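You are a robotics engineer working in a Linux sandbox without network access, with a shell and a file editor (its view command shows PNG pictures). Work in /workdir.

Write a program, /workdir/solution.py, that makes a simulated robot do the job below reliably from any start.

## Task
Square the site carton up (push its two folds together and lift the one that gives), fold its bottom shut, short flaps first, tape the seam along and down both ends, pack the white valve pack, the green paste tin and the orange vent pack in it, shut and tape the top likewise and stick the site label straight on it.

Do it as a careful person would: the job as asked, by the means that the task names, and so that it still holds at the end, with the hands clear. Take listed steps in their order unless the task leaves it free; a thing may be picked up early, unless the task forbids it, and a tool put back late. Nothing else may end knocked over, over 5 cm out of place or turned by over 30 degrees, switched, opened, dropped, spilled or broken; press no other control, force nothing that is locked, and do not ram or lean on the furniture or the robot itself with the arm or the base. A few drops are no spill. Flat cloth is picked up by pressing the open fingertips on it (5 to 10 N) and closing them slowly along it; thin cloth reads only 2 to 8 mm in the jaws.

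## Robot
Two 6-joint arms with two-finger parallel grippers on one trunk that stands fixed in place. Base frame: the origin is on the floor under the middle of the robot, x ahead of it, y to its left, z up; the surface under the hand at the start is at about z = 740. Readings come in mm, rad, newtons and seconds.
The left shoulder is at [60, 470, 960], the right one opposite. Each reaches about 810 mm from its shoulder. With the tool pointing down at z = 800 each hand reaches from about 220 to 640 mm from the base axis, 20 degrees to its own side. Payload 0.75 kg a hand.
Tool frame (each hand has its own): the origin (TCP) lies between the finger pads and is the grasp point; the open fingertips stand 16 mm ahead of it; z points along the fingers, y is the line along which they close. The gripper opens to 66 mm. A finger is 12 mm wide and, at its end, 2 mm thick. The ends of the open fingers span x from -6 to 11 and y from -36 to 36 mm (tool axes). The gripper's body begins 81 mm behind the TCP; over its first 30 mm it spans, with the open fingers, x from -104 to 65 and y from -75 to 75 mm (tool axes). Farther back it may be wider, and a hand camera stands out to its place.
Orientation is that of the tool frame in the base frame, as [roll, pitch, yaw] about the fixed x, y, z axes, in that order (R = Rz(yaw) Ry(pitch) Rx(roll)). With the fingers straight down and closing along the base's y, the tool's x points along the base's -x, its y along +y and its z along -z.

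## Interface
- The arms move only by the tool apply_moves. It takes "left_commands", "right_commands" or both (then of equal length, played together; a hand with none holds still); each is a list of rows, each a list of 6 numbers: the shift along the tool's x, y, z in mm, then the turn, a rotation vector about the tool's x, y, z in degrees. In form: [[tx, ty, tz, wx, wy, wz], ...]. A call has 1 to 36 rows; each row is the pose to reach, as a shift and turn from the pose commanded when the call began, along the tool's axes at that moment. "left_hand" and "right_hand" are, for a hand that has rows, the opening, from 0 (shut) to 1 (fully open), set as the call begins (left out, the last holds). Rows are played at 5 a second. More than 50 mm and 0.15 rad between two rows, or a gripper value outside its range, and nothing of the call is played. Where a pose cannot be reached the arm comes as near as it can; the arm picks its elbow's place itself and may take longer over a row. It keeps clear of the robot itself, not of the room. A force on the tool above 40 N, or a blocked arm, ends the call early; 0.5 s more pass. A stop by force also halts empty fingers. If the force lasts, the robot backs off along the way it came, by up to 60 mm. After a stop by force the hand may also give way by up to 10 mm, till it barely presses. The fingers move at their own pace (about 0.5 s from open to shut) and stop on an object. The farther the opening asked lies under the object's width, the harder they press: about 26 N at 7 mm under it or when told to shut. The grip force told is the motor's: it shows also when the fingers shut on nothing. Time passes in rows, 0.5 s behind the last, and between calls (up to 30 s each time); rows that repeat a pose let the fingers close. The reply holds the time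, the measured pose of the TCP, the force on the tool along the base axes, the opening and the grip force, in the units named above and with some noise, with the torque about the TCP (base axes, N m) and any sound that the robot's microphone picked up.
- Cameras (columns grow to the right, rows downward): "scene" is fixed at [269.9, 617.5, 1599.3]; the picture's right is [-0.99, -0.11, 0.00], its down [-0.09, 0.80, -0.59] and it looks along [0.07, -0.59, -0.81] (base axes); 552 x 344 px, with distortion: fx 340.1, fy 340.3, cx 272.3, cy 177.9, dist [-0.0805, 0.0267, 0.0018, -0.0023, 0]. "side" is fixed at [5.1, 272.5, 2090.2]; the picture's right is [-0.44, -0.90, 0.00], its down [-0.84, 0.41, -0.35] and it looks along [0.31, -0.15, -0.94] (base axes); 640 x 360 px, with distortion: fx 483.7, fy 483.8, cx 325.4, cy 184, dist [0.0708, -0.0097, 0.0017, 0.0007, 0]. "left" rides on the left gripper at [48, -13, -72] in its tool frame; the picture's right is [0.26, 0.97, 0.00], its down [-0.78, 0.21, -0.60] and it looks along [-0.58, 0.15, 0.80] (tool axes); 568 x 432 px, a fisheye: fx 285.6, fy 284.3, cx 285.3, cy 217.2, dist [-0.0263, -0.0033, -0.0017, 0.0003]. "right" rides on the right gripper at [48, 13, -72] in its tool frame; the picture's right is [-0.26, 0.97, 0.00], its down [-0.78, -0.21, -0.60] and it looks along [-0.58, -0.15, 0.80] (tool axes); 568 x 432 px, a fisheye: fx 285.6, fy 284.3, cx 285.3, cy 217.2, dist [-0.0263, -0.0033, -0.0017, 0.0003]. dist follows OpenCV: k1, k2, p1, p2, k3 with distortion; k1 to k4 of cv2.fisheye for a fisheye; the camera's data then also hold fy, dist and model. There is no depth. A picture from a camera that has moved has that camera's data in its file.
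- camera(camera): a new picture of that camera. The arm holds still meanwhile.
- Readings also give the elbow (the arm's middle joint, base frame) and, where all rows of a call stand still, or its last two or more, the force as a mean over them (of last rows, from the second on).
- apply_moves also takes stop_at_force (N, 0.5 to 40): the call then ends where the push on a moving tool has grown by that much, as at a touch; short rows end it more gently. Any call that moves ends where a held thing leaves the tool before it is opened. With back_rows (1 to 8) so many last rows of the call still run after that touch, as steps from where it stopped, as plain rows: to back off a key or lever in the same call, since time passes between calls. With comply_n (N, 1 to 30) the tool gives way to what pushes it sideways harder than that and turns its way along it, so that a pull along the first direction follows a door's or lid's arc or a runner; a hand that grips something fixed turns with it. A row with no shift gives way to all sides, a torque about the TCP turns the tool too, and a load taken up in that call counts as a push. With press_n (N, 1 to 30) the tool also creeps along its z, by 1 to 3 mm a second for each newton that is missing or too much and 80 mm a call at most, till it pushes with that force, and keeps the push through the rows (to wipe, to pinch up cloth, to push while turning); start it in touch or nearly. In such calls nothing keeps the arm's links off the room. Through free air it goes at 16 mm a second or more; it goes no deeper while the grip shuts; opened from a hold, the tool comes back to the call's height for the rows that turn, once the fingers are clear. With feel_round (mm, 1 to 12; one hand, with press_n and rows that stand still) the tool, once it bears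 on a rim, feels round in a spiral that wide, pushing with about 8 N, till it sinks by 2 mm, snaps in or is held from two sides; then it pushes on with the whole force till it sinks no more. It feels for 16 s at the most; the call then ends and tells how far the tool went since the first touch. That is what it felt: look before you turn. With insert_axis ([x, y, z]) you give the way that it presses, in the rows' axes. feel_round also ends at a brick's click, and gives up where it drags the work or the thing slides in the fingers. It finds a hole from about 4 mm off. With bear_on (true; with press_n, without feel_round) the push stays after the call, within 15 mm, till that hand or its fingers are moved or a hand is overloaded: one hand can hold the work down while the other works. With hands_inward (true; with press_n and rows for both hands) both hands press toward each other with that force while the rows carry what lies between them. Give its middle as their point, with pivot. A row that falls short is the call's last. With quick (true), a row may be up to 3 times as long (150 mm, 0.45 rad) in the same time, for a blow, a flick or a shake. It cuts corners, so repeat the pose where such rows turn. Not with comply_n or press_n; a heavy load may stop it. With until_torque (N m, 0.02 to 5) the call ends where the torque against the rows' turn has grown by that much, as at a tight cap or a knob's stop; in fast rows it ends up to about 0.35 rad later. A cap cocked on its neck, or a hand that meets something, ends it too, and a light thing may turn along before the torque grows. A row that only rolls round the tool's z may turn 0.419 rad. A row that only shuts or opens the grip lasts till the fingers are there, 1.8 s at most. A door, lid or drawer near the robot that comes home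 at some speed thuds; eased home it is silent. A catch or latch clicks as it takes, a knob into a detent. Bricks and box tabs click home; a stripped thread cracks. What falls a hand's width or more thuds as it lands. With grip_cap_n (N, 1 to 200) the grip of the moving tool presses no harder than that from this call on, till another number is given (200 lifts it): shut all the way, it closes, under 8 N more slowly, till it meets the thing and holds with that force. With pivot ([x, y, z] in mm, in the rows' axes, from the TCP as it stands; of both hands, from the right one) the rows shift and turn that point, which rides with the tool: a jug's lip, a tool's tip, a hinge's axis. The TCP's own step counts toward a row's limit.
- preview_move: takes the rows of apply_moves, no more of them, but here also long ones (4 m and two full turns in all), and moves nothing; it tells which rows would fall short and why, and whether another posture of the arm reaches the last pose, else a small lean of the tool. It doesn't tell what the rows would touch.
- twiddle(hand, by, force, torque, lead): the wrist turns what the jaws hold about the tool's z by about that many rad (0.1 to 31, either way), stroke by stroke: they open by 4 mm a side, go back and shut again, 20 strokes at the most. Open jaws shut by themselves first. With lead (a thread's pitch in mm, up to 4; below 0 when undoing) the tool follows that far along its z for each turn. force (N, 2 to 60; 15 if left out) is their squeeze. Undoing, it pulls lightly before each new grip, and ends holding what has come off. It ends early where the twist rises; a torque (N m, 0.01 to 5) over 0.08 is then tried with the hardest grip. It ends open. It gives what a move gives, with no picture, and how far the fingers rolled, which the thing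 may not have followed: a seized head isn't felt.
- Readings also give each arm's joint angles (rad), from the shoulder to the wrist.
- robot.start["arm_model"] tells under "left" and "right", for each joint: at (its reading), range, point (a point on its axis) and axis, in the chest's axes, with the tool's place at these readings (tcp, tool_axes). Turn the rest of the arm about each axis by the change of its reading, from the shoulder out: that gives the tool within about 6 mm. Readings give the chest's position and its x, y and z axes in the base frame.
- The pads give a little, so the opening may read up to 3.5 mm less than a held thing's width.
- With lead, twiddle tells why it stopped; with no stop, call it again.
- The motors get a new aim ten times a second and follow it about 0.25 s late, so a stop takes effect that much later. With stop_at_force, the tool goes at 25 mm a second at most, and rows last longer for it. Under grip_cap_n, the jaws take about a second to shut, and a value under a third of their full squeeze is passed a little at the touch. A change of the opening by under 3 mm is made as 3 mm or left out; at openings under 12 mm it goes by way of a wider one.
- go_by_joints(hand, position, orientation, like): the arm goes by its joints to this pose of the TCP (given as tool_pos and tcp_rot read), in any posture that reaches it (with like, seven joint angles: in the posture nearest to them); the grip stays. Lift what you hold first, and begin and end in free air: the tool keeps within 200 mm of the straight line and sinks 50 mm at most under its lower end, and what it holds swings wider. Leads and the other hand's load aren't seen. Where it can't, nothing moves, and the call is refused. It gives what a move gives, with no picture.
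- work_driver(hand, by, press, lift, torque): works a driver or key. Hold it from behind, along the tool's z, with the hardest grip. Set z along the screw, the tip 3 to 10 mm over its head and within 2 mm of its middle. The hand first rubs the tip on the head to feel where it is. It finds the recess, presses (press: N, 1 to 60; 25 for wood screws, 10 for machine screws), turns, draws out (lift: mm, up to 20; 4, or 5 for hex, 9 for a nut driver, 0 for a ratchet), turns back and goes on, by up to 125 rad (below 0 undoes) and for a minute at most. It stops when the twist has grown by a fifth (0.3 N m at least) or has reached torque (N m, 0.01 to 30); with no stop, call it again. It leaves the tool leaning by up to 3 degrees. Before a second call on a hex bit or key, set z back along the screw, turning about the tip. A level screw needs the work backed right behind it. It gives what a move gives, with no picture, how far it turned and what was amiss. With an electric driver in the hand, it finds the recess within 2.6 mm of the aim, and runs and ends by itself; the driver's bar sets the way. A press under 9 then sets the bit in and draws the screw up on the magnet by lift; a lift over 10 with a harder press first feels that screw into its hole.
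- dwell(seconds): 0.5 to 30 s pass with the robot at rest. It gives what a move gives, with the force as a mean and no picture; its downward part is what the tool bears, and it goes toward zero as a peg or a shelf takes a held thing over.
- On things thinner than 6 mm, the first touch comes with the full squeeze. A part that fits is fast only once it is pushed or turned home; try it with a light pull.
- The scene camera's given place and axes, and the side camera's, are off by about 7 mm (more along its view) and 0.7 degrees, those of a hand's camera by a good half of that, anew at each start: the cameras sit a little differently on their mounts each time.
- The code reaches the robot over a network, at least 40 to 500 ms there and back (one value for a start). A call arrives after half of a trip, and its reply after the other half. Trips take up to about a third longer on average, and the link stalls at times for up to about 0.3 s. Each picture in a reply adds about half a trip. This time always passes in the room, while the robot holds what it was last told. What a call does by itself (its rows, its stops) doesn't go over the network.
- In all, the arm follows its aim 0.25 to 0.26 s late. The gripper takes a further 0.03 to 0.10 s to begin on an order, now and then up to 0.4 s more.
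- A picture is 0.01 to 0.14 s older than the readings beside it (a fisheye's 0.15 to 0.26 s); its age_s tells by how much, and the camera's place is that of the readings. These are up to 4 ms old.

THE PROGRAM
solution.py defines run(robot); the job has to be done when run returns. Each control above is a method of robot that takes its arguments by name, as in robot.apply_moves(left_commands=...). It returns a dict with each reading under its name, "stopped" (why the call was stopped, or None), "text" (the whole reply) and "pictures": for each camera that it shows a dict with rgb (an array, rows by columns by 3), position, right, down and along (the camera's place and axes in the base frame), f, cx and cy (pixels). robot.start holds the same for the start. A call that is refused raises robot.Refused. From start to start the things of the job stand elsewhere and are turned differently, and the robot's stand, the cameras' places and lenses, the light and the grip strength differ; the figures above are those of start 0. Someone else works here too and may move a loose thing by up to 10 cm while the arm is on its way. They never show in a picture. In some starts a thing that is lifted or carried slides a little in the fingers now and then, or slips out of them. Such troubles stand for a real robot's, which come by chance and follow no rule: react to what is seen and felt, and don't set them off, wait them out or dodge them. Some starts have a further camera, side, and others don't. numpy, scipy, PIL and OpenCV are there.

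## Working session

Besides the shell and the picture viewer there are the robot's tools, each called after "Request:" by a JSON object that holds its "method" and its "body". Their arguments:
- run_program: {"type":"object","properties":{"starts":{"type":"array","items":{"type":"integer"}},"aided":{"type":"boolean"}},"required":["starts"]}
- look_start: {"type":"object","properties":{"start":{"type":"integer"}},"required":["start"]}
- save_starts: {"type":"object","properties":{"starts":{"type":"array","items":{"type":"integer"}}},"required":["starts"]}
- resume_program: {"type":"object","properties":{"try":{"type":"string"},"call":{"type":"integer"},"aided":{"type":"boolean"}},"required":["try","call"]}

Start 0 reads:
clock: 0.0
left_tool_pos: [436.8, 356.7, 1027.0]
left_tcp_rot: [3.135, -0.016, 3.14]
left_force: [0.0, 0.3, 0.6]
left_moment: [-0.01, -0.01, 0.01]
left_grip_width: 66.0
left_finger_force: 0.0
left_joint angles: [0.293, 0.129, 0.0, 1.518, -0.002, 1.511, 0.29]
left_elbow: [154.2, 442.1, 1249.8]
right_tool_pos: [343.7, -76.5, 985.0]
right_tcp_rot: [-3.127, -0.007, -3.138]
right_force: [-0.5, 0.3, 0.5]
right_moment: [-0.04, 0.02, 0.0]
right_grip_width: 66.0
right_finger_force: 0.1
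right_joint angles: [0.948, 0.469, 0.0, 1.154, -0.002, 1.534, 0.942]
right_elbow: [170.1, -316.9, 1201.0]
chest position: [-0.0, 0.2, 960.0]
chest axes: [[1.0, 0.0, 0.0], [0.0, 1.0, 0.0], [0.0, 0.0, 1.0]]
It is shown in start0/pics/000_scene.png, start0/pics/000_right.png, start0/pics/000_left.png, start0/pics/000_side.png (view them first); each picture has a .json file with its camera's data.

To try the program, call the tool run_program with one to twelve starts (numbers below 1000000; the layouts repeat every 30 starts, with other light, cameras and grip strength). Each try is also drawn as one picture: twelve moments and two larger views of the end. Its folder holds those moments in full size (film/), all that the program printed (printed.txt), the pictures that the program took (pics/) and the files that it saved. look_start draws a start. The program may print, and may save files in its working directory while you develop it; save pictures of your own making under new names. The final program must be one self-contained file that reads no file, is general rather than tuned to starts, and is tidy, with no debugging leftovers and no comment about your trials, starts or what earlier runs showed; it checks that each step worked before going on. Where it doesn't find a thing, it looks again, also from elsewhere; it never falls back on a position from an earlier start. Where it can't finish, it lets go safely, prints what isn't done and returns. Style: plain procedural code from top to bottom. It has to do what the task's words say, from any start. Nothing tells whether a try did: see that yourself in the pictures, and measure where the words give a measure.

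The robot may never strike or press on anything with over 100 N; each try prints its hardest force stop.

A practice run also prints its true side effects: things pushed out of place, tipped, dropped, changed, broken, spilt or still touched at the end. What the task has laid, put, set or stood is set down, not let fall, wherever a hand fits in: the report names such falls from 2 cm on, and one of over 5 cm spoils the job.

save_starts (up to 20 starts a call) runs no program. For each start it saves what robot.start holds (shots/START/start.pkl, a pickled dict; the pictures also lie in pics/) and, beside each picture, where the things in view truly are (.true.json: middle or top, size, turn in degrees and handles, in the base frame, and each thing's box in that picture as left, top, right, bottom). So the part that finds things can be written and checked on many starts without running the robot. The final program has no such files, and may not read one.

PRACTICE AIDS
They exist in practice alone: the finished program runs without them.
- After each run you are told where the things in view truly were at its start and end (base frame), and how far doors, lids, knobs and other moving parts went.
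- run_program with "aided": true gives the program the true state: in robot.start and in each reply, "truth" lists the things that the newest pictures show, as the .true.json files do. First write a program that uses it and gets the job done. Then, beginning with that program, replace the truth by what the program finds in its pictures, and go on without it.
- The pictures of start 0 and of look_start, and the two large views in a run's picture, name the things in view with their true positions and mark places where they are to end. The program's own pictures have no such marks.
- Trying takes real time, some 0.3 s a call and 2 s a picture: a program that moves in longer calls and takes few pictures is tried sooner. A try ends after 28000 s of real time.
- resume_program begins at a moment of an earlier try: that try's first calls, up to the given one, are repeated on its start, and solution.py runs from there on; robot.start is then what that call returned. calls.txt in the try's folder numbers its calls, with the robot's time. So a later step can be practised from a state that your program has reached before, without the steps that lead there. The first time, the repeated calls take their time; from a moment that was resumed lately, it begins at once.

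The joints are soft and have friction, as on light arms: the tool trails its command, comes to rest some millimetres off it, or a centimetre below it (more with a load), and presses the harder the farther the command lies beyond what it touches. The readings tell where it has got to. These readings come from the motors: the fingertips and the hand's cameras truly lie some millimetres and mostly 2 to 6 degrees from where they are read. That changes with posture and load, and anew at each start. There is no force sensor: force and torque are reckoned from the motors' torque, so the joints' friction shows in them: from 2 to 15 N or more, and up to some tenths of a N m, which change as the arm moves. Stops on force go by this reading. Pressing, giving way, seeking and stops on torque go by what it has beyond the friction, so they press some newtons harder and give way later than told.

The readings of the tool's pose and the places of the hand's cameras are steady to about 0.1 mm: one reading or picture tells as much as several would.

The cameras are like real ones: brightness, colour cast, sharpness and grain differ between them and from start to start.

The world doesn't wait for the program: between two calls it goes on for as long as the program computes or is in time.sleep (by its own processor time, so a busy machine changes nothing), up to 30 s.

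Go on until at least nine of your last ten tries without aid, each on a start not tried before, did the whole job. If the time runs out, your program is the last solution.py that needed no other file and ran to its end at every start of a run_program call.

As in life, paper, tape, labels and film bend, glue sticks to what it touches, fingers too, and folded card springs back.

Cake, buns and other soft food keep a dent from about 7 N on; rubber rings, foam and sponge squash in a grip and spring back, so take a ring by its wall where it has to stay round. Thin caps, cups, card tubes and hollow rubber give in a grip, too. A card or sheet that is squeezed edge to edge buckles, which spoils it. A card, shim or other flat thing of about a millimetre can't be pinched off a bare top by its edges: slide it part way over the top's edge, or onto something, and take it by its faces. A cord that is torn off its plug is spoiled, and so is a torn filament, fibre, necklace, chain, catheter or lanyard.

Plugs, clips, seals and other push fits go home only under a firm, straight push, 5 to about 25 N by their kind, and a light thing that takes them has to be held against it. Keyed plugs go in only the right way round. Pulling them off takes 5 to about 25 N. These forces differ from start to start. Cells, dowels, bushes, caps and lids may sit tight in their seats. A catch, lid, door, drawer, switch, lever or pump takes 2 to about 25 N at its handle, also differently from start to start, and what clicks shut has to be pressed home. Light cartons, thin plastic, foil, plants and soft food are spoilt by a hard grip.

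```bash
cd /workdir; ls -laR . | head -50; cat start0/pics/*.json; nproc; free -g; python3 -c "import cv2, scipy, numpy, sys; print(cv2.__version__, scipy.__version__, numpy.__version__, sys.version)"
```

```text
.:
total 16
drwxr-xr-x  4 agent agent 4096 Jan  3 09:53 .
drwxr-xr-x 22 root  root  4096 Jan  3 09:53 ..
drwxr-xr-x  2 agent agent 4096 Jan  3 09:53 pics
drwxr-xr-x  3 agent agent 4096 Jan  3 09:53 start0

./pics:
total 8
drwxr-xr-x 2 agent agent 4096 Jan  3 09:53 .
drwxr-xr-x 4 agent agent 4096 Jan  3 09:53 ..

./start0:
total 12
drwxr-xr-x 3 agent agent 4096 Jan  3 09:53 .
drwxr-xr-x 4 agent agent 4096 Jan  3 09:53 ..
drwxr-xr-x 2 agent agent 4096 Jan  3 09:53 pics

./start0/pics:
total 1404
drwxr-xr-x 2 agent agent   4096 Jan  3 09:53 .
drwxr-xr-x 3 agent agent   4096 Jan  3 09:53 ..
-rw-r--r-- 1 agent agent    272 Jan  1  1970 000_left.json
-rw-r--r-- 1 agent agent 399540 Jan  1  1970 000_left.png
-rw-r--r-- 1 agent agent    276 Jan  1  1970 000_right.json
-rw-r--r-- 1 agent agent 332832 Jan  1  1970 000_right.png
-rw-r--r-- 1 agent agent    276 Jan  1  1970 000_scene.json
-rw-r--r-- 1 agent agent 306309 Jan  1  1970 000_scene.png
-rw-r--r-- 1 agent agent    273 Jan  1  1970 000_side.json
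-rw-r--r-- 1 agent agent 368630 Jan  1  1970 000_side.png
{"position": [390.1, 343.6, 1099.5], "right": [-0.2548, 0.9669, 0.01], "down": [0.7854, 0.2009, 0.5855], "along": [0.5642, 0.1571, -0.8106], "f": 285.6, "cx": 285.3, "cy": 217.2, "fy": 284.3, "dist": [-0.0263, -0.0033, -0.0017, 0.0003], "model": "fisheye", "age_s": 0.202}{"position": [295.8, -63.2, 1058.3], "right": [0.2517, 0.9677, -0.0153], "down": [0.7813, -0.1938, 0.5934], "along": [0.5712, -0.1612, -0.8049], "f": 285.6, "cx": 285.3, "cy": 217.2, "fy": 284.3, "dist": [-0.0263, -0.0033, -0.0017, 0.0003], "model": "fisheye", "age_s": 0.195}{"position": [269.9, 617.5, 1599.3], "right": [-0.9937, -0.1125, 0.0], "down": [-0.0908, 0.8021, -0.5902], "along": [0.0664, -0.5865, -0.8072], "f": 340.1, "cx": 272.3, "cy": 177.9, "fy": 340.3, "dist": [-0.0805, 0.0267, 0.0018, -0.0023, 0], "model": "radial", "age_s": 0.077}{"position": [5.1, 272.5, 2090.2], "right": [-0.4396, -0.8982, 0.0], "down": [-0.8426, 0.4124, -0.3464], "along": [0.3112, -0.1523, -0.9381], "f": 483.7, "cx": 325.4, "cy": 184.0, "fy": 483.8, "dist": [0.0708, -0.0097, 0.0017, 0.0007, 0], "model": "radial", "age_s": 0.114}2
               total        used        free      shared  buff/cache   available
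Mem:               3           0           3           0           0           3
Swap:              0           0           0
4.12.0 1.16.1 2.3.5 3.13.15 (main, Aug  5 2026, 12:25:43) [GCC 15.3.0]
```

View /workdir/start0/pics/000_scene.png

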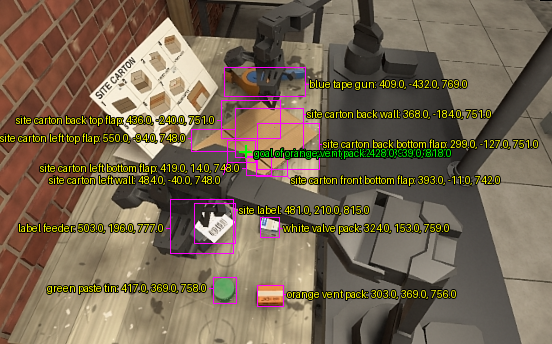

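View /workdir/start0/pics/000_side.png

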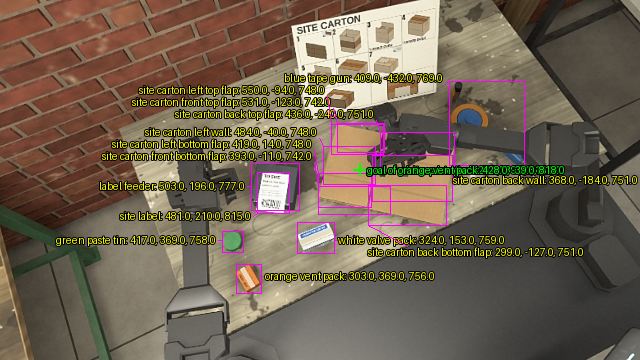

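View /workdir/start0/pics/000_left.png

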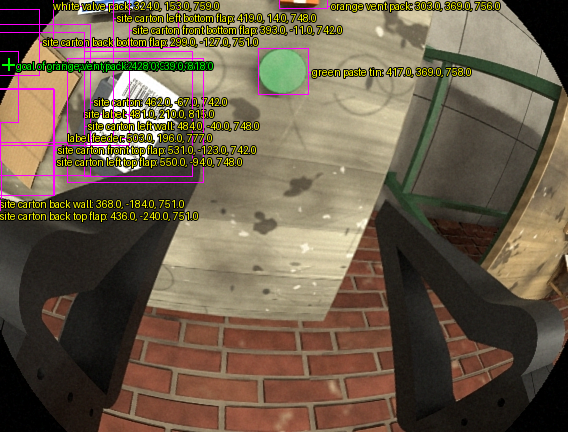

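View /workdir/start0/pics/000_right.png

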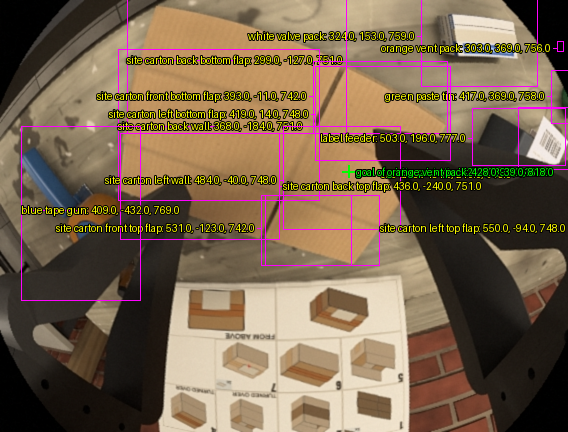

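Request:
{"method": "save_starts", "body": {"starts": [0,1,2,3,4,5,6,7,8,9,10,11,12,13,14,15,16,17,18,19]}}

```text
shots/0: start.pkl, pics/000_scene.true.json, pics/000_right.true.json, pics/000_left.true.json, pics/000_side.true.json
shots/1: start.pkl, pics/000_scene.true.json, pics/000_right.true.json, pics/000_left.true.json, pics/000_side.true.json
shots/2: start.pkl, pics/000_scene.true.json, pics/000_right.true.json, pics/000_left.true.json, pics/000_side.true.json
shots/3: start.pkl, pics/000_scene.true.json, pics/000_right.true.json, pics/000_left.true.json, pics/000_side.true.json
shots/4: start.pkl, pics/000_scene.true.json, pics/000_right.true.json, pics/000_left.true.json, pics/000_side.true.json
shots/5: start.pkl, pics/000_scene.true.json, pics/000_right.true.json, pics/000_left.true.json, pics/000_side.true.json
shots/6: start.pkl, pics/000_scene.true.json, pics/000_right.true.json, pics/000_left.true.json, pics/000_side.true.json
shots/7: start.pkl, pics/000_scene.true.json, pics/000_right.true.json, pics/000_left.true.json, pics/000_side.true.json
shots/8: start.pkl, pics/000_scene.true.json, pics/000_right.true.json, pics/000_left.true.json, pics/000_side.true.json
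shots/9: start.pkl, pics/000_scene.true.json, pics/000_right.true.json, pics/000_left.true.json, pics/000_side.true.json
shots/10: start.pkl, pics/000_scene.true.json, pics/000_right.true.json, pics/000_left.true.json, pics/000_side.true.json
shots/11: start.pkl, pics/000_scene.true.json, pics/000_right.true.json, pics/000_left.true.json, pics/000_side.true.json
shots/12: start.pkl, pics/000_scene.true.json, pics/000_right.true.json, pics/000_left.true.json, pics/000_side.true.json
shots/13: start.pkl, pics/000_scene.true.json, pics/000_right.true.json, pics/000_left.true.json, pics/000_side.true.json
shots/14: start.pkl, pics/000_scene.true.json, pics/000_right.true.json, pics/000_left.true.json, pics/000_side.true.json
shots/15: start.pkl, pics/000_scene.true.json, pics/000_right.true.json, pics/000_left.true.json, pics/000_side.true.json
shots/16: start.pkl, pics/000_scene.true.json, pics/000_right.true.json, pics/000_left.true.json, pics/000_side.true.json
shots/17: start.pkl, pics/000_scene.true.json, pics/000_right.true.json, pics/000_left.true.json, pics/000_side.true.json
shots/18: start.pkl, pics/000_scene.true.json, pics/000_right.true.json, pics/000_left.true.json, pics/000_side.true.json
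shots/19: start.pkl, pics/000_scene.true.json, pics/000_right.true.json, pics/000_left.true.json, pics/000_side.true.json
```

```bash
cd /workdir; ls -R shots | head -40; ls pics | head
```

```text
shots:
0
1
10
11
12
13
14
15
16
17
18
19
2
3
4
5
6
7
8
9

shots/0:
pics
start.pkl

shots/0/pics:
000_left.json
000_left.png
000_left.true.json
000_right.json
000_right.png
000_right.true.json
000_scene.json
000_scene.png
000_scene.true.json
000_side.json
000_side.png
000_side.true.json
```

```bash
cd /workdir; cat shots/0/pics/000_scene.true.json; echo; python3 -c "
import pickle
d=pickle.load(open('shots/0/start.pkl','rb'))
for k,v in d.items():
    if k=='pictures':
        for c,p in v.items(): print(c,{a:(b if a!='rgb' else b.shape) for a,b in p.items()})
    else: print(k,v)
"
```

```text
{"time_s": 0.0, "things": [{"name": "site carton", "centre": [462.0, -67.0, 742.0], "size": [220.0, 101.0, 4.0], "yaw": -129.0, "tilt": 0, "foot_top_z": [740.0, 743.0]}, {"name": "white valve pack", "centre": [324.0, 153.0, 759.0], "size": [95.0, 48.0, 38.0], "yaw": -93.0, "tilt": 0, "foot_top_z": [740.0, 778.0], "box": [260, 217, 279, 237]}, {"name": "site carton inside", "top": [428.0, -39.0, 818.0], "size": [208.0, 138.0], "yaw": -129.0}, {"name": "green paste tin", "centre": [417.0, 369.0, 758.0], "size": [53.0, 53.0, 36.0], "yaw": 136.0, "tilt": 0, "foot_top_z": [740.0, 776.0], "box": [213, 277, 236, 303]}, {"name": "orange vent pack", "centre": [303.0, 369.0, 756.0], "size": [60.0, 42.0, 32.0], "yaw": 7.0, "tilt": 0, "foot_top_z": [740.0, 772.0], "box": [257, 285, 283, 306]}, {"name": "site label", "centre": [481.0, 210.0, 815.0], "size": [76.0, 114.0, 0.0], "yaw": -122.0, "tilt": 0, "foot_top_z": [814.0, 816.0], "box": [194, 203, 235, 243]}, {"name": "site carton back bottom flap",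 "centre": [299.0, -127.0, 751.0], "handles": [[253.0, -136.0, 751.0]], "moves": "turns", "axis": [-0.63, -0.78, 0.0], "pivot": [328.0, -152.0, 751.0], "now": 0.0, "shut_open": [90.0, 0.0], "box": [257, 123, 319, 169]}, {"name": "site carton back wall", "centre": [368.0, -184.0, 751.0], "moves": "turns", "axis": [-0.78, 0.63, 0.0], "pivot": [298.0, -269.0, 749.0], "now": 178.0, "shut_open": [90.0, 0.0], "box": [235, 108, 303, 157]}, {"name": "site carton front bottom flap", "centre": [393.0, -11.0, 742.0], "handles": [[393.0, 35.0, 742.0]], "moves": "turns", "axis": [0.63, 0.78, 0.0], "pivot": [423.0, -35.0, 742.0], "now": 0.0, "shut_open": [90.0, 0.0], "box": [256, 157, 287, 176]}, {"name": "site carton left bottom flap", "centre": [419.0, 14.0, 748.0], "handles": [[380.0, 14.0, 749.0]], "moves": "turns", "axis": [-0.63, -0.77, 0.03], "pivot": [448.0, -11.0, 748.0], "now": 0.0, "shut_open": [90.0, 0.0], "box": [246, 156, 271, 175]}, {"name": "site carton left wall", "centre": [484.0, -40.0, 748.0], "moves": "turns", "axis": [-0.78, 0.63, 0.0], "pivot": [437.0, -98.0, 749.0], "now": 2.0, "shut_open": [90.0, 0.0], "box": [227, 140, 255, 162]}, {"name": "site carton back top flap", "centre": [436.0, -240.0, 751.0], "handles": [[460.0, -258.0, 751.0]], "moves": "turns", "axis": [0.63, 0.78, 0.0], "pivot": [407.0, -216.0, 751.0], "now": 0.0, "shut_open": [90.0, 0.0], "box": [221, 100, 280, 138]}, {"name": "label feeder", "centre": [503.0, 196.0, 777.0], "size": [120.0, 118.0, 75.0], "yaw": -122.0, "tilt": 0, "foot_top_z": [740.0, 815.0], "box": [170, 199, 233, 253]}, {"name": "site carton front top flap", "centre": [531.0, -123.0, 742.0], "handles": [[554.0, -142.0, 742.0]], "moves": "turns", "axis": [-0.63, -0.78, 0.0], "pivot": [502.0, -99.0, 742.0], "now": 0.0, "shut_open":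 [90.0, 0.0]}, {"name": "site carton left top flap", "centre": [550.0, -94.0, 748.0], "handles": [[573.0, -113.0, 748.0]], "moves": "turns", "axis": [0.63, 0.77, -0.03], "pivot": [521.0, -70.0, 748.0], "now": 0.0, "shut_open": [90.0, 0.0], "box": [191, 129, 235, 151]}, {"name": "blue tape gun", "centre": [409.0, -432.0, 769.0], "size": [307.0, 125.0, 58.0], "yaw": 14.0, "tilt": 0, "foot_top_z": [740.0, 798.0], "handles": [[323.0, -472.0, 769.0]], "box": [224, 67, 305, 96]}]}
stopped None
text clock: 0.0
left_tool_pos: [436.8, 356.7, 1027.0]
left_tcp_rot: [3.135, -0.016, 3.14]
left_force: [0.0, 0.3, 0.6]
left_moment: [-0.01, -0.01, 0.01]
left_grip_width: 66.0
left_finger_force: 0.0
left_joint angles: [0.293, 0.129, 0.0, 1.518, -0.002, 1.511, 0.29]
left_elbow: [154.2, 442.1, 1249.8]
right_tool_pos: [343.7, -76.5, 985.0]
right_tcp_rot: [-3.127, -0.007, -3.138]
right_force: [-0.5, 0.3, 0.5]
right_moment: [-0.04, 0.02, 0.0]
right_grip_width: 66.0
right_finger_force: 0.1
right_joint angles: [0.948, 0.469, 0.0, 1.154, -0.002, 1.534, 0.942]
right_elbow: [170.1, -316.9, 1201.0]
chest position: [-0.0, 0.2, 960.0]
chest axes: [[1.0, 0.0, 0.0], [0.0, 1.0, 0.0], [0.0, 0.0, 1.0]]
clock 0.0
left_tool_pos [436.8, 356.7, 1027.0]
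left_tcp_rot [3.135, -0.016, 3.14]
left_force [0.0, 0.3, 0.6]
left_moment [-0.01, -0.01, 0.01]
left_grip_width 66.0
left_finger_force 0.0
left_joint angles [0.293, 0.129, 0.0, 1.518, -0.002, 1.511, 0.29]
left_elbow [154.2, 442.1, 1249.8]
right_tool_pos [343.7, -76.5, 985.0]
right_tcp_rot [-3.127, -0.007, -3.138]
right_force [-0.5, 0.3, 0.5]
right_moment [-0.04, 0.02, 0.0]
right_grip_width 66.0
right_finger_force 0.1
right_joint angles [0.948, 0.469, 0.0, 1.154, -0.002, 1.534, 0.942]
right_elbow [170.1, -316.9, 1201.0]
chest position [-0.0, 0.2, 960.0]
chest axes [[1.0, 0.0, 0.0], [0.0, 1.0, 0.0], [0.0, 0.0, 1.0]]
scene {'position': array([ 269.9,  617.5, 1599.3]), 'right': array([-0.9937, -0.1125,  0.    ]), 'down': array([-0.0908,  0.8021, -0.5902]), 'along': array([ 0.0664, -0.5865, -0.8072]), 'f': 340.1, 'cx': 272.3, 'cy': 177.9, 'fy': 340.3, 'dist': array([-0.0805,  0.0267,  0.0018, -0.0023,  0.    ]), 'model': 'radial', 'age_s': 0.077, 'rgb': (344, 552, 3)}
right {'position': array([ 295.8,  -63.2, 1058.3]), 'right': array([ 0.2517,  0.9677, -0.0153]), 'down': array([ 0.7813, -0.1938,  0.5934]), 'along': array([ 0.5712, -0.1612, -0.8049]), 'f': 285.6, 'cx': 285.3, 'cy': 217.2, 'fy': 284.3, 'dist': array([-0.0263, -0.0033, -0.0017,  0.0003]), 'model': 'fisheye', 'age_s': 0.195, 'rgb': (432, 568, 3)}
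left {'position': array([ 390.1,  343.6, 1099.5]), 'right': array([-0.2548,  0.9669,  0.01  ]), 'down': array([0.7854, 0.2009, 0.5855]), 'along': array([ 0.5642,  0.1571, -0.8106]), 'f': 285.6, 'cx': 285.3, 'cy': 217.2, 'fy': 284.3, 'dist': array([-0.0263, -0.0033, -0.0017,  0.0003]), 'model': 'fisheye', 'age_s': 0.202, 'rgb': (432, 568, 3)}
side {'position': array([   5.1,  272.5, 2090.2]), 'right': array([-0.4396, -0.8982,  0.    ]), 'down': array([-0.8426,  0.4124, -0.3464]), 'along': array([ 0.3112, -0.1523, -0.9381]), 'f': 483.7, 'cx': 325.4, 'cy': 184.0, 'fy': 483.8, 'dist': array([ 0.0708, -0.0097,  0.0017,  0.0007,  0.    ]), 'model': 'radial', 'age_s': 0.114, 'rgb': (360, 640, 3)}
arm_model {'left': {'at': [0.29322, 0.12915, 0.0, 1.51896, -0.0014, 1.51093, 0.29025], 'range': [[-3.05433, 3.05433], [-1.81514, 1.22173], [0.0, 0.0], [0.03491, 3.10669], [-3.05433, 3.05433], [-1.8326, 2.19911], [-3.05433, 3.05433]], 'point': [[60.0, 470.0, -48.0], [60.0, 470.0, 0.0], [60.0, 470.0, 0.0], [153.5, 441.8, 289.8], [344.4, 384.2, 274.4], [439.9, 355.3, 266.6], [438.2, 356.0, 161.9]], 'axis': [[0.0, 0.0, -1.0], [0.289, 0.9573, 0.0], [0.0, 0.0, 0.0], [0.289, 0.9573, 0.0], [-0.9545, 0.2881, 0.0773], [0.2891, 0.9573, 0.0013], [0.0164, -0.0063, 0.9998]], 'slides': [False, False, False, False, False, False, False], 'tcp': [436.7, 356.6, 66.9], 'tool_axes': [[-0.9999, 0.0022, 0.0156], [0.0023, 1.0, 0.0063], [-0.0156, 0.0063, -0.9999]]}, 'right': {'at': [0.94684, 0.46967, 0.0, 1.15419, -0.00122, 1.53345, 0.94283], 'range': [[-3.05433, 3.05433], [-1.81514, 1.22173], [0.0, 0.0], [0.03491, 3.10669], [-3.05433, 3.05433], [-1.8326, 2.19911], [-3.05433, 3.05433]], 'point': [[60.0, -470.0, -48.1], [60.0, -470.0, 0.0], [60.0, -470.0, 0.0], [170.3, -316.7, 240.6], [287.0, -154.6, 230.0], [345.3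, -73.6, 224.6], [344.5, -75.0, 119.9]], 'axis': [[0.0, 0.0, 1.0], [-0.8116, 0.5842, 0.0], [0.0, 0.0, 0.0], [-0.8116, 0.5842, 0.0], [0.5834, 0.8105, -0.0531], [-0.8117, 0.5841, -0.0012], [-0.0083, -0.0135, -0.9999]], 'slides': [False, False, False, False, False, False, False], 'tcp': [343.8, -76.3, 24.9], 'tool_axes': [[-1.0, -0.0033, 0.0075], [-0.0034, 0.9999, -0.0134], [-0.0075, -0.0135, -0.9999]]}}
```

Request:
{"method": "save_starts", "body": {"starts": [20,21,22,23,24,25,26,27,28,29]}}

```text
shots/20: start.pkl, pics/000_scene.true.json, pics/000_right.true.json, pics/000_left.true.json, pics/000_side.true.json
shots/21: start.pkl, pics/000_scene.true.json, pics/000_right.true.json, pics/000_left.true.json, pics/000_side.true.json
shots/22: start.pkl, pics/000_scene.true.json, pics/000_right.true.json, pics/000_left.true.json, pics/000_side.true.json
shots/23: start.pkl, pics/000_scene.true.json, pics/000_right.true.json, pics/000_left.true.json, pics/000_side.true.json
shots/24: start.pkl, pics/000_scene.true.json, pics/000_right.true.json, pics/000_left.true.json, pics/000_side.true.json
shots/25: start.pkl, pics/000_scene.true.json, pics/000_right.true.json, pics/000_left.true.json, pics/000_side.true.json
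shots/26: start.pkl, pics/000_scene.true.json, pics/000_right.true.json, pics/000_left.true.json, pics/000_side.true.json
shots/27: start.pkl, pics/000_scene.true.json, pics/000_right.true.json, pics/000_left.true.json, pics/000_side.true.json
shots/28: start.pkl, pics/000_scene.true.json, pics/000_right.true.json, pics/000_left.true.json, pics/000_side.true.json
shots/29: start.pkl, pics/000_scene.true.json, pics/000_right.true.json, pics/000_left.true.json, pics/000_side.true.json
```

```bash
cd /workdir; mkdir -p tools view; cat > tools/summ.py <<'E'
import json,glob,pickle
import numpy as np
for s in range(30):
    T={}
    for f in glob.glob(f'shots/{s}/pics/*.true.json'):
        for t in json.load(open(f))['things']:
            T[t['name']]=t
    d=pickle.load(open(f'shots/{s}/start.pkl','rb'))
    print('==',s, list(d['pictures']), 'L',d['left_tool_pos'],'R',d['right_tool_pos'], d['chest position'], np.round(d['pictures']['scene']['position']), d['pictures']['scene']['rgb'].shape)
    for n,t in T.items():
        if 'flap' in n or 'wall' in n: continue
        print('    ',n,t.get('centre',t.get('top')),t.get('size'),t.get('yaw'),t.get('handles',''))
E
python3 tools/summ.py
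```

```text
== 0 ['scene', 'right', 'left', 'side'] L [436.8, 356.7, 1027.0] R [343.7, -76.5, 985.0] [-0.0, 0.2, 960.0] [ 270.  618. 1599.] (344, 552, 3)
     site carton [462.0, -67.0, 742.0] [220.0, 101.0, 4.0] -129.0 
     white valve pack [324.0, 153.0, 759.0] [95.0, 48.0, 38.0] -93.0 
     site carton inside [428.0, -39.0, 818.0] [208.0, 138.0] -129.0 
     green paste tin [417.0, 369.0, 758.0] [53.0, 53.0, 36.0] 136.0 
     orange vent pack [303.0, 369.0, 756.0] [60.0, 42.0, 32.0] 7.0 
     site label [481.0, 210.0, 815.0] [76.0, 114.0, 0.0] -122.0 
     label feeder [503.0, 196.0, 777.0] [120.0, 118.0, 75.0] -122.0 
     blue tape gun [409.0, -432.0, 769.0] [307.0, 125.0, 58.0] 14.0 [[323.0, -472.0, 769.0]]
== 1 ['scene', 'right', 'left', 'side'] L [346.0, 66.9, 1032.1] R [347.1, -231.9, 1050.0] [0.1, 0.0, 959.9] [ 161. -816. 1479.] (344, 552, 3)
     site carton [291.0, -157.0, 742.0] [220.0, 101.0, 4.0] -75.0 
     white valve pack [283.0, 149.0, 759.0] [95.0, 48.0, 38.0] -95.0 
     site carton inside [248.0, -168.0, 818.0] [208.0, 138.0] -75.0 
     green paste tin [378.0, 182.0, 758.0] [53.0, 53.0, 36.0] 69.0 
     orange vent pack [307.0, 47.0, 756.0] [60.0, 42.0, 32.0] -37.0 
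     site label [499.0, 118.0, 815.0] [76.0, 114.0, 0.0] -79.0 
     label feeder [524.0, 123.0, 777.0] [120.0, 118.0, 75.0] -79.0 
== 2 ['scene', 'right', 'left', 'side'] L [343.8, 74.1, 973.0] R [375.8, -177.8, 973.1] [0.0, -0.2, 959.9] [-198.  518. 1799.] (344, 552, 3)
     site carton [440.0, -182.0, 742.0] [220.0, 101.0, 4.0] -64.0 
     white valve pack [422.0, 49.0, 759.0] [95.0, 48.0, 38.0] -157.0 
     site carton inside [400.0, -202.0, 818.0] [208.0, 138.0] -64.0 
     green paste tin [297.0, 72.0, 758.0] [53.0, 53.0, 36.0] 47.0 
     orange vent pack [311.0, 218.0, 756.0] [60.0, 42.0, 32.0] 43.0 
     site label [556.0, 100.0, 815.0] [76.0, 114.0, 0.0] -59.0 
     label feeder [578.0, 113.0, 777.0] [120.0, 118.0, 75.0] -59.0 
     blue tape gun [469.0, -557.0, 769.0] [307.0, 125.0, 58.0] 29.0 [[395.0, -617.0, 769.0]]
== 3 ['scene', 'right', 'left', 'side'] L [329.0, 258.2, 1076.0] R [285.0, -35.7, 948.2] [0.1, 0.1, 960.0] [ 143. -795. 1758.] (344, 552, 3)
     site carton [415.0, 25.0, 742.0] [220.0, 101.0, 4.0] -90.0 
     white valve pack [358.0, 182.0, 759.0] [95.0, 48.0, 38.0] 168.0 
     site carton inside [370.0, 25.0, 818.0] [208.0, 138.0] -90.0 
     green paste tin [583.0, 135.0, 758.0] [53.0, 53.0, 36.0] -13.0 
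     orange vent pack [320.0, 335.0, 756.0] [60.0, 42.0, 32.0] 155.0 
     site label [530.0, 250.0, 815.0] [76.0, 114.0, 0.0] -90.0 
== 4 ['scene', 'right', 'left', 'side'] L [351.3, 226.1, 1025.3] R [270.1, -100.5, 1069.5] [-0.1, 0.1, 960.1] [ 308. -620. 1570.] (344, 552, 3)
     site carton [415.0, -75.0, 742.0] [220.0, 101.0, 4.0] -90.0 
     white valve pack [558.0, 272.0, 759.0] [95.0, 48.0, 38.0] -89.0 
     site carton inside [370.0, -75.0, 818.0] [208.0, 138.0] -90.0 
     green paste tin [315.0, 92.0, 758.0] [53.0, 53.0, 36.0] 2.0 
     orange vent pack [402.0, 265.0, 756.0] [60.0, 42.0, 32.0] -163.0 
     site label [530.0, 150.0, 815.0] [76.0, 114.0, 0.0] -90.0 
     label feeder [556.0, 150.0, 777.0] [120.0, 118.0, 75.0] -90.0 
== 5 ['scene', 'right', 'left', 'side'] L [380.3, 169.1, 980.0] R [321.5, -146.1, 1032.1] [-0.0, 0.0, 960.2] [ 306.  713. 1365.] (344, 552, 3)
     site carton [423.0, -116.0, 742.0] [220.0, 101.0, 4.0] -94.0 
     white valve pack [445.0, 146.0, 759.0] [95.0, 48.0, 38.0] 69.0 
     site carton inside [378.0, -113.0, 818.0] [208.0, 138.0] -94.0 
     green paste tin [532.0, 293.0, 758.0] [53.0, 53.0, 36.0] 38.0 
     orange vent pack [309.0, 281.0, 756.0] [60.0, 42.0, 32.0] -130.0 
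     site label [562.0, 133.0, 815.0] [76.0, 114.0, 0.0] -76.0 
     label feeder [588.0, 139.0, 777.0] [120.0, 118.0, 75.0] -76.0 
     carton leaflet [677.0, -189.0, 873.0] [420.0, 193.0, 265.0] -102.0 
== 6 ['scene', 'right', 'left', 'side'] L [335.7, 107.8, 1034.5] R [313.8, -161.5, 1057.8] [-0.2, 0.1, 960.0] [ 139. -991. 1836.] (344, 552, 3)
     white valve pack [357.0, 89.0, 759.0] [95.0, 48.0, 38.0] 55.0 
     site carton inside [484.0, -220.0, 818.0] [208.0, 138.0] -101.0 
     green paste tin [457.0, 204.0, 758.0] [53.0, 53.0, 36.0] -17.0 
     orange vent pack [562.0, 146.0, 756.0] [60.0, 42.0, 32.0] -82.0 
     site label [580.0, 0.0, 815.0] [76.0, 114.0, 0.0] -90.0 
     label feeder [606.0, 0.0, 777.0] [120.0, 118.0, 75.0] -90.0 
== 7 ['scene', 'right', 'left', 'side'] L [357.3, 215.6, 1056.4] R [335.9, -105.7, 1022.6] [-0.2, -0.2, 960.2] [ 153. -682. 1536.] (344, 552, 3)
     site carton [436.0, -106.0, 742.0] [220.0, 101.0, 4.0] -86.0 
     white valve pack [322.0, 173.0, 759.0] [95.0, 48.0, 38.0] 131.0 
     site carton inside [391.0, -109.0, 818.0] [208.0, 138.0] -86.0 
     green paste tin [375.0, 342.0, 758.0] [53.0, 53.0, 36.0] 79.0 
     orange vent pack [455.0, 257.0, 756.0] [60.0, 42.0, 32.0] -59.0 
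     site label [560.0, 132.0, 815.0] [76.0, 114.0, 0.0] -72.0 
== 8 ['scene', 'right', 'left', 'side'] L [325.4, 717.1, 1019.0] R [380.8, -166.7, 971.2] [-0.1, 0.1, 960.0] [  28.  818. 1620.] (344, 552, 3)
     white valve pack [437.0, 188.0, 759.0] [95.0, 48.0, 38.0] 77.0 
     site carton inside [492.0, -154.0, 818.0] [208.0, 138.0] -95.0 
     green paste tin [501.0, 67.0, 758.0] [53.0, 53.0, 36.0] -51.0 
     orange vent pack [617.0, 264.0, 756.0] [60.0, 42.0, 32.0] -139.0 
     site label [630.0, 100.0, 815.0] [76.0, 114.0, 0.0] -90.0 
     label feeder [656.0, 100.0, 777.0] [120.0, 118.0, 75.0] -90.0 
     blue tape gun [519.0, -531.0, 769.0] [307.0, 125.0, 58.0] 10.0 [[430.0, -564.0, 769.0]]
== 9 ['scene', 'right', 'left', 'side'] L [331.2, 121.7, 1030.5] R [374.4, -263.4, 1045.1] [0.1, -0.2, 960.0] [ 333. -818. 1503.] (344, 552, 3)
     white valve pack [384.0, 36.0, 759.0] [95.0, 48.0, 38.0] -36.0 
     site carton inside [461.0, -220.0, 818.0] [208.0, 138.0] -74.0 
     green paste tin [350.0, 196.0, 758.0] [53.0, 53.0, 36.0] 153.0 
     orange vent pack [520.0, 145.0, 756.0] [60.0, 42.0, 32.0] -163.0 
     site label [580.0, 0.0, 815.0] [76.0, 114.0, 0.0] -90.0 
     label feeder [606.0, 0.0, 777.0] [120.0, 118.0, 75.0] -90.0 
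     blue tape gun [500.0, -558.0, 769.0] [307.0, 125.0, 58.0] 17.0 [[416.0, -603.0, 769.0]]
== 10 ['scene', 'right', 'left', 'side'] L [419.1, 345.9, 1015.6] R [280.9, -62.7, 1047.3] [-0.0, -0.0, 960.1] [ 290. -579. 1546.] (344, 552, 3)
     site carton [465.0, -25.0, 742.0] [220.0, 101.0, 4.0] -90.0 
     white valve pack [434.0, 189.0, 759.0] [95.0, 48.0, 38.0] 125.0 
     site carton inside [420.0, -25.0, 818.0] [208.0, 138.0] -90.0 
     green paste tin [552.0, 355.0, 758.0] [53.0, 53.0, 36.0] 177.0 
     orange vent pack [342.0, 299.0, 756.0] [60.0, 42.0, 32.0] 30.0 
     site label [580.0, 200.0, 815.0] [76.0, 114.0, 0.0] -90.0 
     label feeder [606.0, 200.0, 777.0] [120.0, 118.0, 75.0] -90.0 
== 11 ['scene', 'right', 'left', 'side'] L [358.8, 213.4, 1035.2] R [324.7, -136.7, 1017.2] [0.0, -0.2, 960.0] [ 648.  741. 1376.] (344, 552, 3)
     site carton [305.0, -123.0, 742.0] [220.0, 101.0, 4.0] -92.0 
     white valve pack [342.0, 182.0, 759.0] [95.0, 48.0, 38.0] -178.0 
     site carton inside [261.0, -121.0, 818.0] [208.0, 138.0] -92.0 
     green paste tin [393.0, 345.0, 758.0] [53.0, 53.0, 36.0] -134.0 
     orange vent pack [323.0, 102.0, 756.0] [60.0, 42.0, 32.0] 90.0 
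     site label [495.0, 132.0, 815.0] [76.0, 114.0, 0.0] -72.0 
     label feeder [519.0, 140.0, 777.0] [120.0, 118.0, 75.0] -72.0 
     blue tape gun [392.0, -494.0, 769.0] [307.0, 125.0, 58.0] 24.0 [[313.0, -547.0, 769.0]]
== 12 ['scene', 'right', 'left', 'side'] L [260.4, 126.7, 1071.8] R [264.6, -114.3, 1064.9] [0.0, 0.1, 960.1] [  149. -1025.  1581.] (344, 552, 3)
     site carton [474.0, -156.0, 742.0] [220.0, 101.0, 4.0] -65.0 
     white valve pack [567.0, 278.0, 759.0] [95.0, 48.0, 38.0] -44.0 
     site carton inside [433.0, -175.0, 818.0] [208.0, 138.0] -65.0 
     green paste tin [476.0, 77.0, 758.0] [53.0, 53.0, 36.0] -139.0 
     orange vent pack [399.0, 293.0, 756.0] [60.0, 42.0, 32.0] -46.0 
     site label [595.0, 101.0, 815.0] [76.0, 114.0, 0.0] -110.0 
== 13 ['scene', 'right', 'left', 'side'] L [338.1, 98.8, 989.0] R [400.5, -302.9, 1013.2] [-0.1, 0.1, 960.1] [ 244. -778. 1545.] (344, 552, 3)
     site carton [500.0, -203.0, 742.0] [220.0, 101.0, 4.0] -62.0 
     white valve pack [391.0, -10.0, 759.0] [95.0, 48.0, 38.0] -180.0 
     site carton inside [460.0, -224.0, 818.0] [208.0, 138.0] -62.0 
     green paste tin [395.0, 219.0, 758.0] [53.0, 53.0, 36.0] 18.0 
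     orange vent pack [404.0, 119.0, 756.0] [60.0, 42.0, 32.0] -120.0 
     site label [505.0, 40.0, 815.0] [76.0, 114.0, 0.0] -104.0 
     label feeder [530.0, 34.0, 777.0] [120.0, 118.0, 75.0] -104.0 
     blue tape gun [573.0, -595.0, 769.0] [307.0, 125.0, 58.0] 33.0 [[504.0, -661.0, 769.0]]
== 14 ['scene', 'right', 'left', 'side'] L [384.2, 227.8, 973.9] R [320.2, -148.1, 1066.2] [0.0, 0.2, 960.1] [ 376. -609. 1552.] (344, 552, 3)
     site carton [454.0, -65.0, 742.0] [220.0, 101.0, 4.0] -72.0 
     white valve pack [351.0, 137.0, 759.0] [95.0, 48.0, 38.0] -166.0 
     site carton inside [412.0, -78.0, 818.0] [208.0, 138.0] -72.0 
     green paste tin [653.0, 141.0, 758.0] [53.0, 53.0, 36.0] -158.0 
     orange vent pack [382.0, 225.0, 756.0] [60.0, 42.0, 32.0] -168.0 
     site label [515.0, 144.0, 815.0] [76.0, 114.0, 0.0] -89.0 
     label feeder [541.0, 144.0, 777.0] [120.0, 118.0, 75.0] -89.0 
== 15 ['scene', 'right', 'left', 'side'] L [403.1, 328.2, 1079.2] R [286.6, -30.5, 1073.5] [0.0, 0.1, 960.0] [ 270. -642. 1538.] (344, 552, 3)
     site carton [480.0, -35.0, 742.0] [220.0, 101.0, 4.0] -77.0 
     white valve pack [320.0, 238.0, 759.0] [95.0, 48.0, 38.0] -82.0 
     site carton inside [436.0, -46.0, 818.0] [208.0, 138.0] -77.0 
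     green paste tin [463.0, 207.0, 758.0] [53.0, 53.0, 36.0] -78.0 
     orange vent pack [469.0, 373.0, 756.0] [60.0, 42.0, 32.0] -125.0 
     site label [567.0, 234.0, 815.0] [76.0, 114.0, 0.0] -106.0 
     label feeder [592.0, 227.0, 777.0] [120.0, 118.0, 75.0] -106.0 
== 16 ['scene', 'right', 'left', 'side'] L [328.8, 128.8, 1042.4] R [355.8, -217.5, 1045.9] [-0.0, 0.0, 959.9] [ 168. -732. 1422.] (344, 552, 3)
     white valve pack [326.0, 12.0, 759.0] [95.0, 48.0, 38.0] 38.0 
     site carton inside [445.0, -165.0, 818.0] [208.0, 138.0] -130.0 
     green paste tin [440.0, 244.0, 758.0] [53.0, 53.0, 36.0] -98.0 
     orange vent pack [324.0, 177.0, 756.0] [60.0, 42.0, 32.0] -76.0 
     site label [481.0, 121.0, 815.0] [76.0, 114.0, 0.0] -105.0 
     label feeder [506.0, 114.0, 777.0] [120.0, 118.0, 75.0] -105.0 
== 17 ['scene', 'right', 'left', 'side'] L [275.7, 86.6, 1055.2] R [329.6, -124.6, 1006.3] [0.0, 0.0, 960.0] [ 340. -788. 1429.] (344, 552, 3)
     white valve pack [378.0, 62.0, 759.0] [95.0, 48.0, 38.0] 140.0 
     site carton inside [420.0, -125.0, 818.0] [208.0, 138.0] -90.0 
     green paste tin [420.0, 254.0, 758.0] [53.0, 53.0, 36.0] -157.0 
     orange vent pack [485.0, 51.0, 756.0] [60.0, 42.0, 32.0] 91.0 
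     site label [580.0, 100.0, 815.0] [76.0, 114.0, 0.0] -90.0 
== 18 ['scene', 'right', 'left', 'side'] L [320.4, 149.8, 1063.5] R [267.0, -110.0, 1069.5] [0.0, -0.1, 960.1] [ 195. -676. 1459.] (344, 552, 3)
     white valve pack [387.0, 284.0, 759.0] [95.0, 48.0, 38.0] 30.0 
     site carton inside [418.0, -71.0, 818.0] [208.0, 138.0] -84.0 
     green paste tin [644.0, 158.0, 758.0] [53.0, 53.0, 36.0] 81.0 
     orange vent pack [287.0, 13.0, 756.0] [60.0, 42.0, 32.0] 73.0 
     site label [484.0, 141.0, 815.0] [76.0, 114.0, 0.0] -95.0 
     label feeder [510.0, 139.0, 777.0] [120.0, 118.0, 75.0] -95.0 
== 19 ['scene', 'right', 'left', 'side'] L [334.9, 109.1, 981.2] R [320.4, -147.5, 1026.9] [-0.1, -0.1, 960.0] [ 370. -761. 1450.] (344, 552, 3)
     site carton [407.0, -155.0, 742.0] [220.0, 101.0, 4.0] -68.0 
     white valve pack [381.0, 52.0, 759.0] [95.0, 48.0, 38.0] 103.0 
     site carton inside [365.0, -172.0, 818.0] [208.0, 138.0] -68.0 
     green paste tin [402.0, 211.0, 758.0] [53.0, 53.0, 36.0] 176.0 
     orange vent pack [307.0, 237.0, 756.0] [60.0, 42.0, 32.0] 20.0 
     site label [528.0, 108.0, 815.0] [76.0, 114.0, 0.0] -107.0 
     label feeder [553.0, 101.0, 777.0] [120.0, 118.0, 75.0] -107.0 
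== 20 ['scene', 'right', 'left', 'side'] L [287.5, 21.8, 1077.7] R [402.2, -364.6, 994.7] [-0.1, -0.2, 959.9] [ 256.  493. 1497.] (344, 552, 3)
     site carton [484.0, -257.0, 742.0] [220.0, 101.0, 4.0] -97.0 
     white valve pack [382.0, -42.0, 759.0] [95.0, 48.0, 38.0] 40.0 
     site carton inside [439.0, -252.0, 818.0] [208.0, 138.0] -97.0 
     green paste tin [369.0, 67.0, 758.0] [53.0, 53.0, 36.0] -107.0 
     orange vent pack [554.0, 189.0, 756.0] [60.0, 42.0, 32.0] 105.0 
     site label [522.0, 50.0, 815.0] [76.0, 114.0, 0.0] -97.0 
     blue tape gun [490.0, -645.0, 769.0] [307.0, 125.0, 58.0] 1.0 [[397.0, -663.0, 769.0]]
     carton leaflet [762.0, -281.0, 873.0] [420.0, 193.0, 265.0] -95.0 
== 21 ['scene', 'right', 'left', 'side'] L [342.6, 82.9, 979.4] R [347.7, -230.7, 1021.2] [0.1, 0.0, 959.9] [-163. -886. 2208.] (344, 552, 3)
     white valve pack [362.0, 57.0, 759.0] [95.0, 48.0, 38.0] -162.0 
     site carton inside [525.0, -214.0, 818.0] [208.0, 138.0] -90.0 
     green paste tin [528.0, 188.0, 758.0] [53.0, 53.0, 36.0] 128.0 
     orange vent pack [380.0, -46.0, 756.0] [60.0, 42.0, 32.0] -35.0 
     site label [482.0, 15.0, 815.0] [76.0, 114.0, 0.0] -89.0 
     label feeder [508.0, 16.0, 777.0] [120.0, 118.0, 75.0] -89.0 
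== 22 ['scene', 'right', 'left', 'side'] L [349.6, 228.2, 1047.5] R [283.7, -47.7, 1025.3] [-0.1, -0.0, 959.9] [  59.  968. 1532.] (344, 552, 3)
     site carton [465.0, -11.0, 742.0] [220.0, 101.0, 4.0] -86.0 
     white valve pack [388.0, 268.0, 759.0] [95.0, 48.0, 38.0] -6.0 
     site carton inside [421.0, -14.0, 818.0] [208.0, 138.0] -86.0 
     green paste tin [329.0, 186.0, 758.0] [53.0, 53.0, 36.0] 117.0 
     orange vent pack [463.0, 163.0, 756.0] [60.0, 42.0, 32.0] 26.0 
     site label [613.0, 232.0, 815.0] [76.0, 114.0, 0.0] -64.0 
     label feeder [637.0, 244.0, 777.0] [120.0, 118.0, 75.0] -64.0 
== 23 ['scene', 'right', 'left', 'side'] L [324.1, 719.5, 1056.0] R [327.5, -128.9, 1023.8] [0.0, 0.0, 960.0] [ 457. -657. 1592.] (344, 552, 3)
     white valve pack [561.0, 268.0, 759.0] [95.0, 48.0, 38.0] 19.0 
     site carton inside [412.0, -151.0, 818.0] [208.0, 138.0] -92.0 
     green paste tin [420.0, 130.0, 758.0] [53.0, 53.0, 36.0] -18.0 
     orange vent pack [533.0, 134.0, 756.0] [60.0, 42.0, 32.0] 98.0 
     site label [634.0, 101.0, 815.0] [76.0, 114.0, 0.0] -100.0 
== 24 ['scene', 'right', 'left', 'side'] L [395.2, 239.7, 986.0] R [396.8, -123.7, 969.7] [0.1, -0.0, 960.1] [  78.  571. 1628.] (344, 552, 3)
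     site carton [411.0, -74.0, 742.0] [220.0, 101.0, 4.0] -96.0 
     white valve pack [345.0, 132.0, 759.0] [95.0, 48.0, 38.0] 132.0 
     site carton inside [367.0, -70.0, 818.0] [208.0, 138.0] -96.0 
     green paste tin [542.0, 369.0, 758.0] [53.0, 53.0, 36.0] 95.0 
     orange vent pack [465.0, 160.0, 756.0] [60.0, 42.0, 32.0] -108.0 
     site label [619.0, 102.0, 815.0] [76.0, 114.0, 0.0] -71.0 
     label feeder [644.0, 110.0, 777.0] [120.0, 118.0, 75.0] -71.0 
     blue tape gun [533.0, -461.0, 769.0] [307.0, 125.0, 58.0] 20.0 [[451.0, -509.0, 769.0]]
== 25 ['scene', 'right', 'left', 'side'] L [326.9, 133.7, 1000.0] R [311.9, -165.3, 1068.4] [0.0, -0.1, 960.0] [ 281. -625. 1592.] (344, 552, 3)
     site carton [465.0, -125.0, 742.0] [220.0, 101.0, 4.0] -90.0 
     white valve pack [349.0, 205.0, 759.0] [95.0, 48.0, 38.0] -178.0 
     site carton inside [420.0, -125.0, 818.0] [208.0, 138.0] -90.0 
     green paste tin [459.0, 198.0, 758.0] [53.0, 53.0, 36.0] -135.0 
     orange vent pack [460.0, 80.0, 756.0] [60.0, 42.0, 32.0] -95.0 
     site label [580.0, 100.0, 815.0] [76.0, 114.0, 0.0] -90.0 
     label feeder [606.0, 100.0, 777.0] [120.0, 118.0, 75.0] -90.0 
== 26 ['scene', 'right', 'left', 'side'] L [345.2, 67.4, 970.7] R [365.0, -201.4, 975.2] [0.0, -0.0, 960.0] [  92. -783. 1438.] (344, 552, 3)
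     site carton [370.0, -166.0, 742.0] [220.0, 101.0, 4.0] -89.0 
     white valve pack [347.0, 199.0, 759.0] [95.0, 48.0, 38.0] 116.0 
     site carton inside [326.0, -167.0, 818.0] [208.0, 138.0] -89.0 
     green paste tin [478.0, 164.0, 758.0] [53.0, 53.0, 36.0] 113.0 
     orange vent pack [313.0, 22.0, 756.0] [60.0, 42.0, 32.0] -16.0 
     site label [554.0, 30.0, 815.0] [76.0, 114.0, 0.0] -95.0 
== 27 ['scene', 'right', 'left', 'side'] L [334.3, 112.4, 1033.5] R [366.2, -199.9, 1043.8] [0.1, 0.1, 960.0] [ 301.  648. 1363.] (344, 552, 3)
     site carton [462.0, -136.0, 742.0] [220.0, 101.0, 4.0] -61.0 
     white valve pack [450.0, 245.0, 759.0] [95.0, 48.0, 38.0] 143.0 
     site carton inside [423.0, -157.0, 818.0] [208.0, 138.0] -61.0 
     green paste tin [616.0, 226.0, 758.0] [53.0, 53.0, 36.0] -71.0 
     orange vent pack [448.0, 97.0, 756.0] [60.0, 42.0, 32.0] -103.0 
     site label [595.0, 98.0, 815.0] [76.0, 114.0, 0.0] -97.0 
     label feeder [621.0, 95.0, 777.0] [120.0, 118.0, 75.0] -97.0 
== 28 ['scene', 'right', 'left', 'side'] L [314.9, 161.4, 1071.3] R [327.3, -129.2, 999.5] [0.2, -0.0, 960.1] [ 187. -638. 1547.] (344, 552, 3)
     site carton [478.0, -103.0, 742.0] [220.0, 101.0, 4.0] -79.0 
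     white valve pack [352.0, 208.0, 759.0] [95.0, 48.0, 38.0] 106.0 
     site carton inside [434.0, -112.0, 818.0] [208.0, 138.0] -79.0 
     green paste tin [370.0, 311.0, 758.0] [53.0, 53.0, 36.0] 174.0 
     orange vent pack [330.0, 81.0, 756.0] [60.0, 42.0, 32.0] -89.0 
     site label [550.0, 162.0, 815.0] [76.0, 114.0, 0.0] -90.0 
     label feeder [576.0, 162.0, 777.0] [120.0, 118.0, 75.0] -90.0 
== 29 ['scene', 'right', 'left', 'side'] L [377.2, 177.9, 985.6] R [338.5, -98.3, 983.7] [0.1, 0.2, 960.0] [-248. -616. 1817.] (344, 552, 3)
     site carton [327.0, -116.0, 742.0] [220.0, 101.0, 4.0] -74.0 
     white valve pack [396.0, 170.0, 759.0] [95.0, 48.0, 38.0] -94.0 
     site carton inside [285.0, -128.0, 818.0] [208.0, 138.0] -74.0 
     green paste tin [536.0, 275.0, 758.0] [53.0, 53.0, 36.0] 162.0 
     orange vent pack [300.0, 186.0, 756.0] [60.0, 42.0, 32.0] 26.0 
     site label [482.0, 143.0, 815.0] [76.0, 114.0, 0.0] -84.0 
     label feeder [508.0, 145.0, 777.0] [120.0, 118.0, 75.0] -84.0 
     blue tape gun [431.0, -430.0, 769.0] [307.0, 125.0, 58.0] 11.0 [[343.0, -465.0, 769.0]]
```

```bash
cd /workdir; cat > tools/mont.py <<'E'
import sys,cv2,numpy as np
def mont(files,out,cols=3,w=600):
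    ims=[]
    for f in files:
        im=cv2.imread(f) if isinstance(f,str) else f
        if im is None: continue
        h=int(im.shape[0]*w/im.shape[1])
        im=cv2.resize(im,(w,h),interpolation=cv2.INTER_CUBIC if w>im.shape[1] else cv2.INTER_AREA)
        if isinstance(f,str): cv2.putText(im,f[-34:],(3,14),0,0.45,(0,255,255),1)
        ims.append(im)
    H=max(i.shape[0] for i in ims)
    rows=(len(ims)+cols-1)//cols
    M=np.zeros((rows*H,cols*w,3),np.uint8)
    for k,im in enumerate(ims):
        r,c=divmod(k,cols); M[r*H:r*H+im.shape[0],c*w:(c+1)*w]=im
    cv2.imwrite(out,M)
if __name__=='__main__':
    mont(sys.argv[4:],sys.argv[1],int(sys.argv[2]),int(sys.argv[3]))
E
python3 tools/mont.py view/a.png 3 600 shots/{0,1,2,3,4,5,6,7,8,9,10,11}/pics/000_scene.png; python3 -c "
import cv2
im=cv2.imread('shots/0/pics/000_right.png'); im=cv2.rotate(im,cv2.ROTATE_180); cv2.imwrite('view/b.png',cv2.resize(im,None,fx=2.5,fy=2.5,interpolation=cv2.INTER_CUBIC))"
```

```text
(no output)
```

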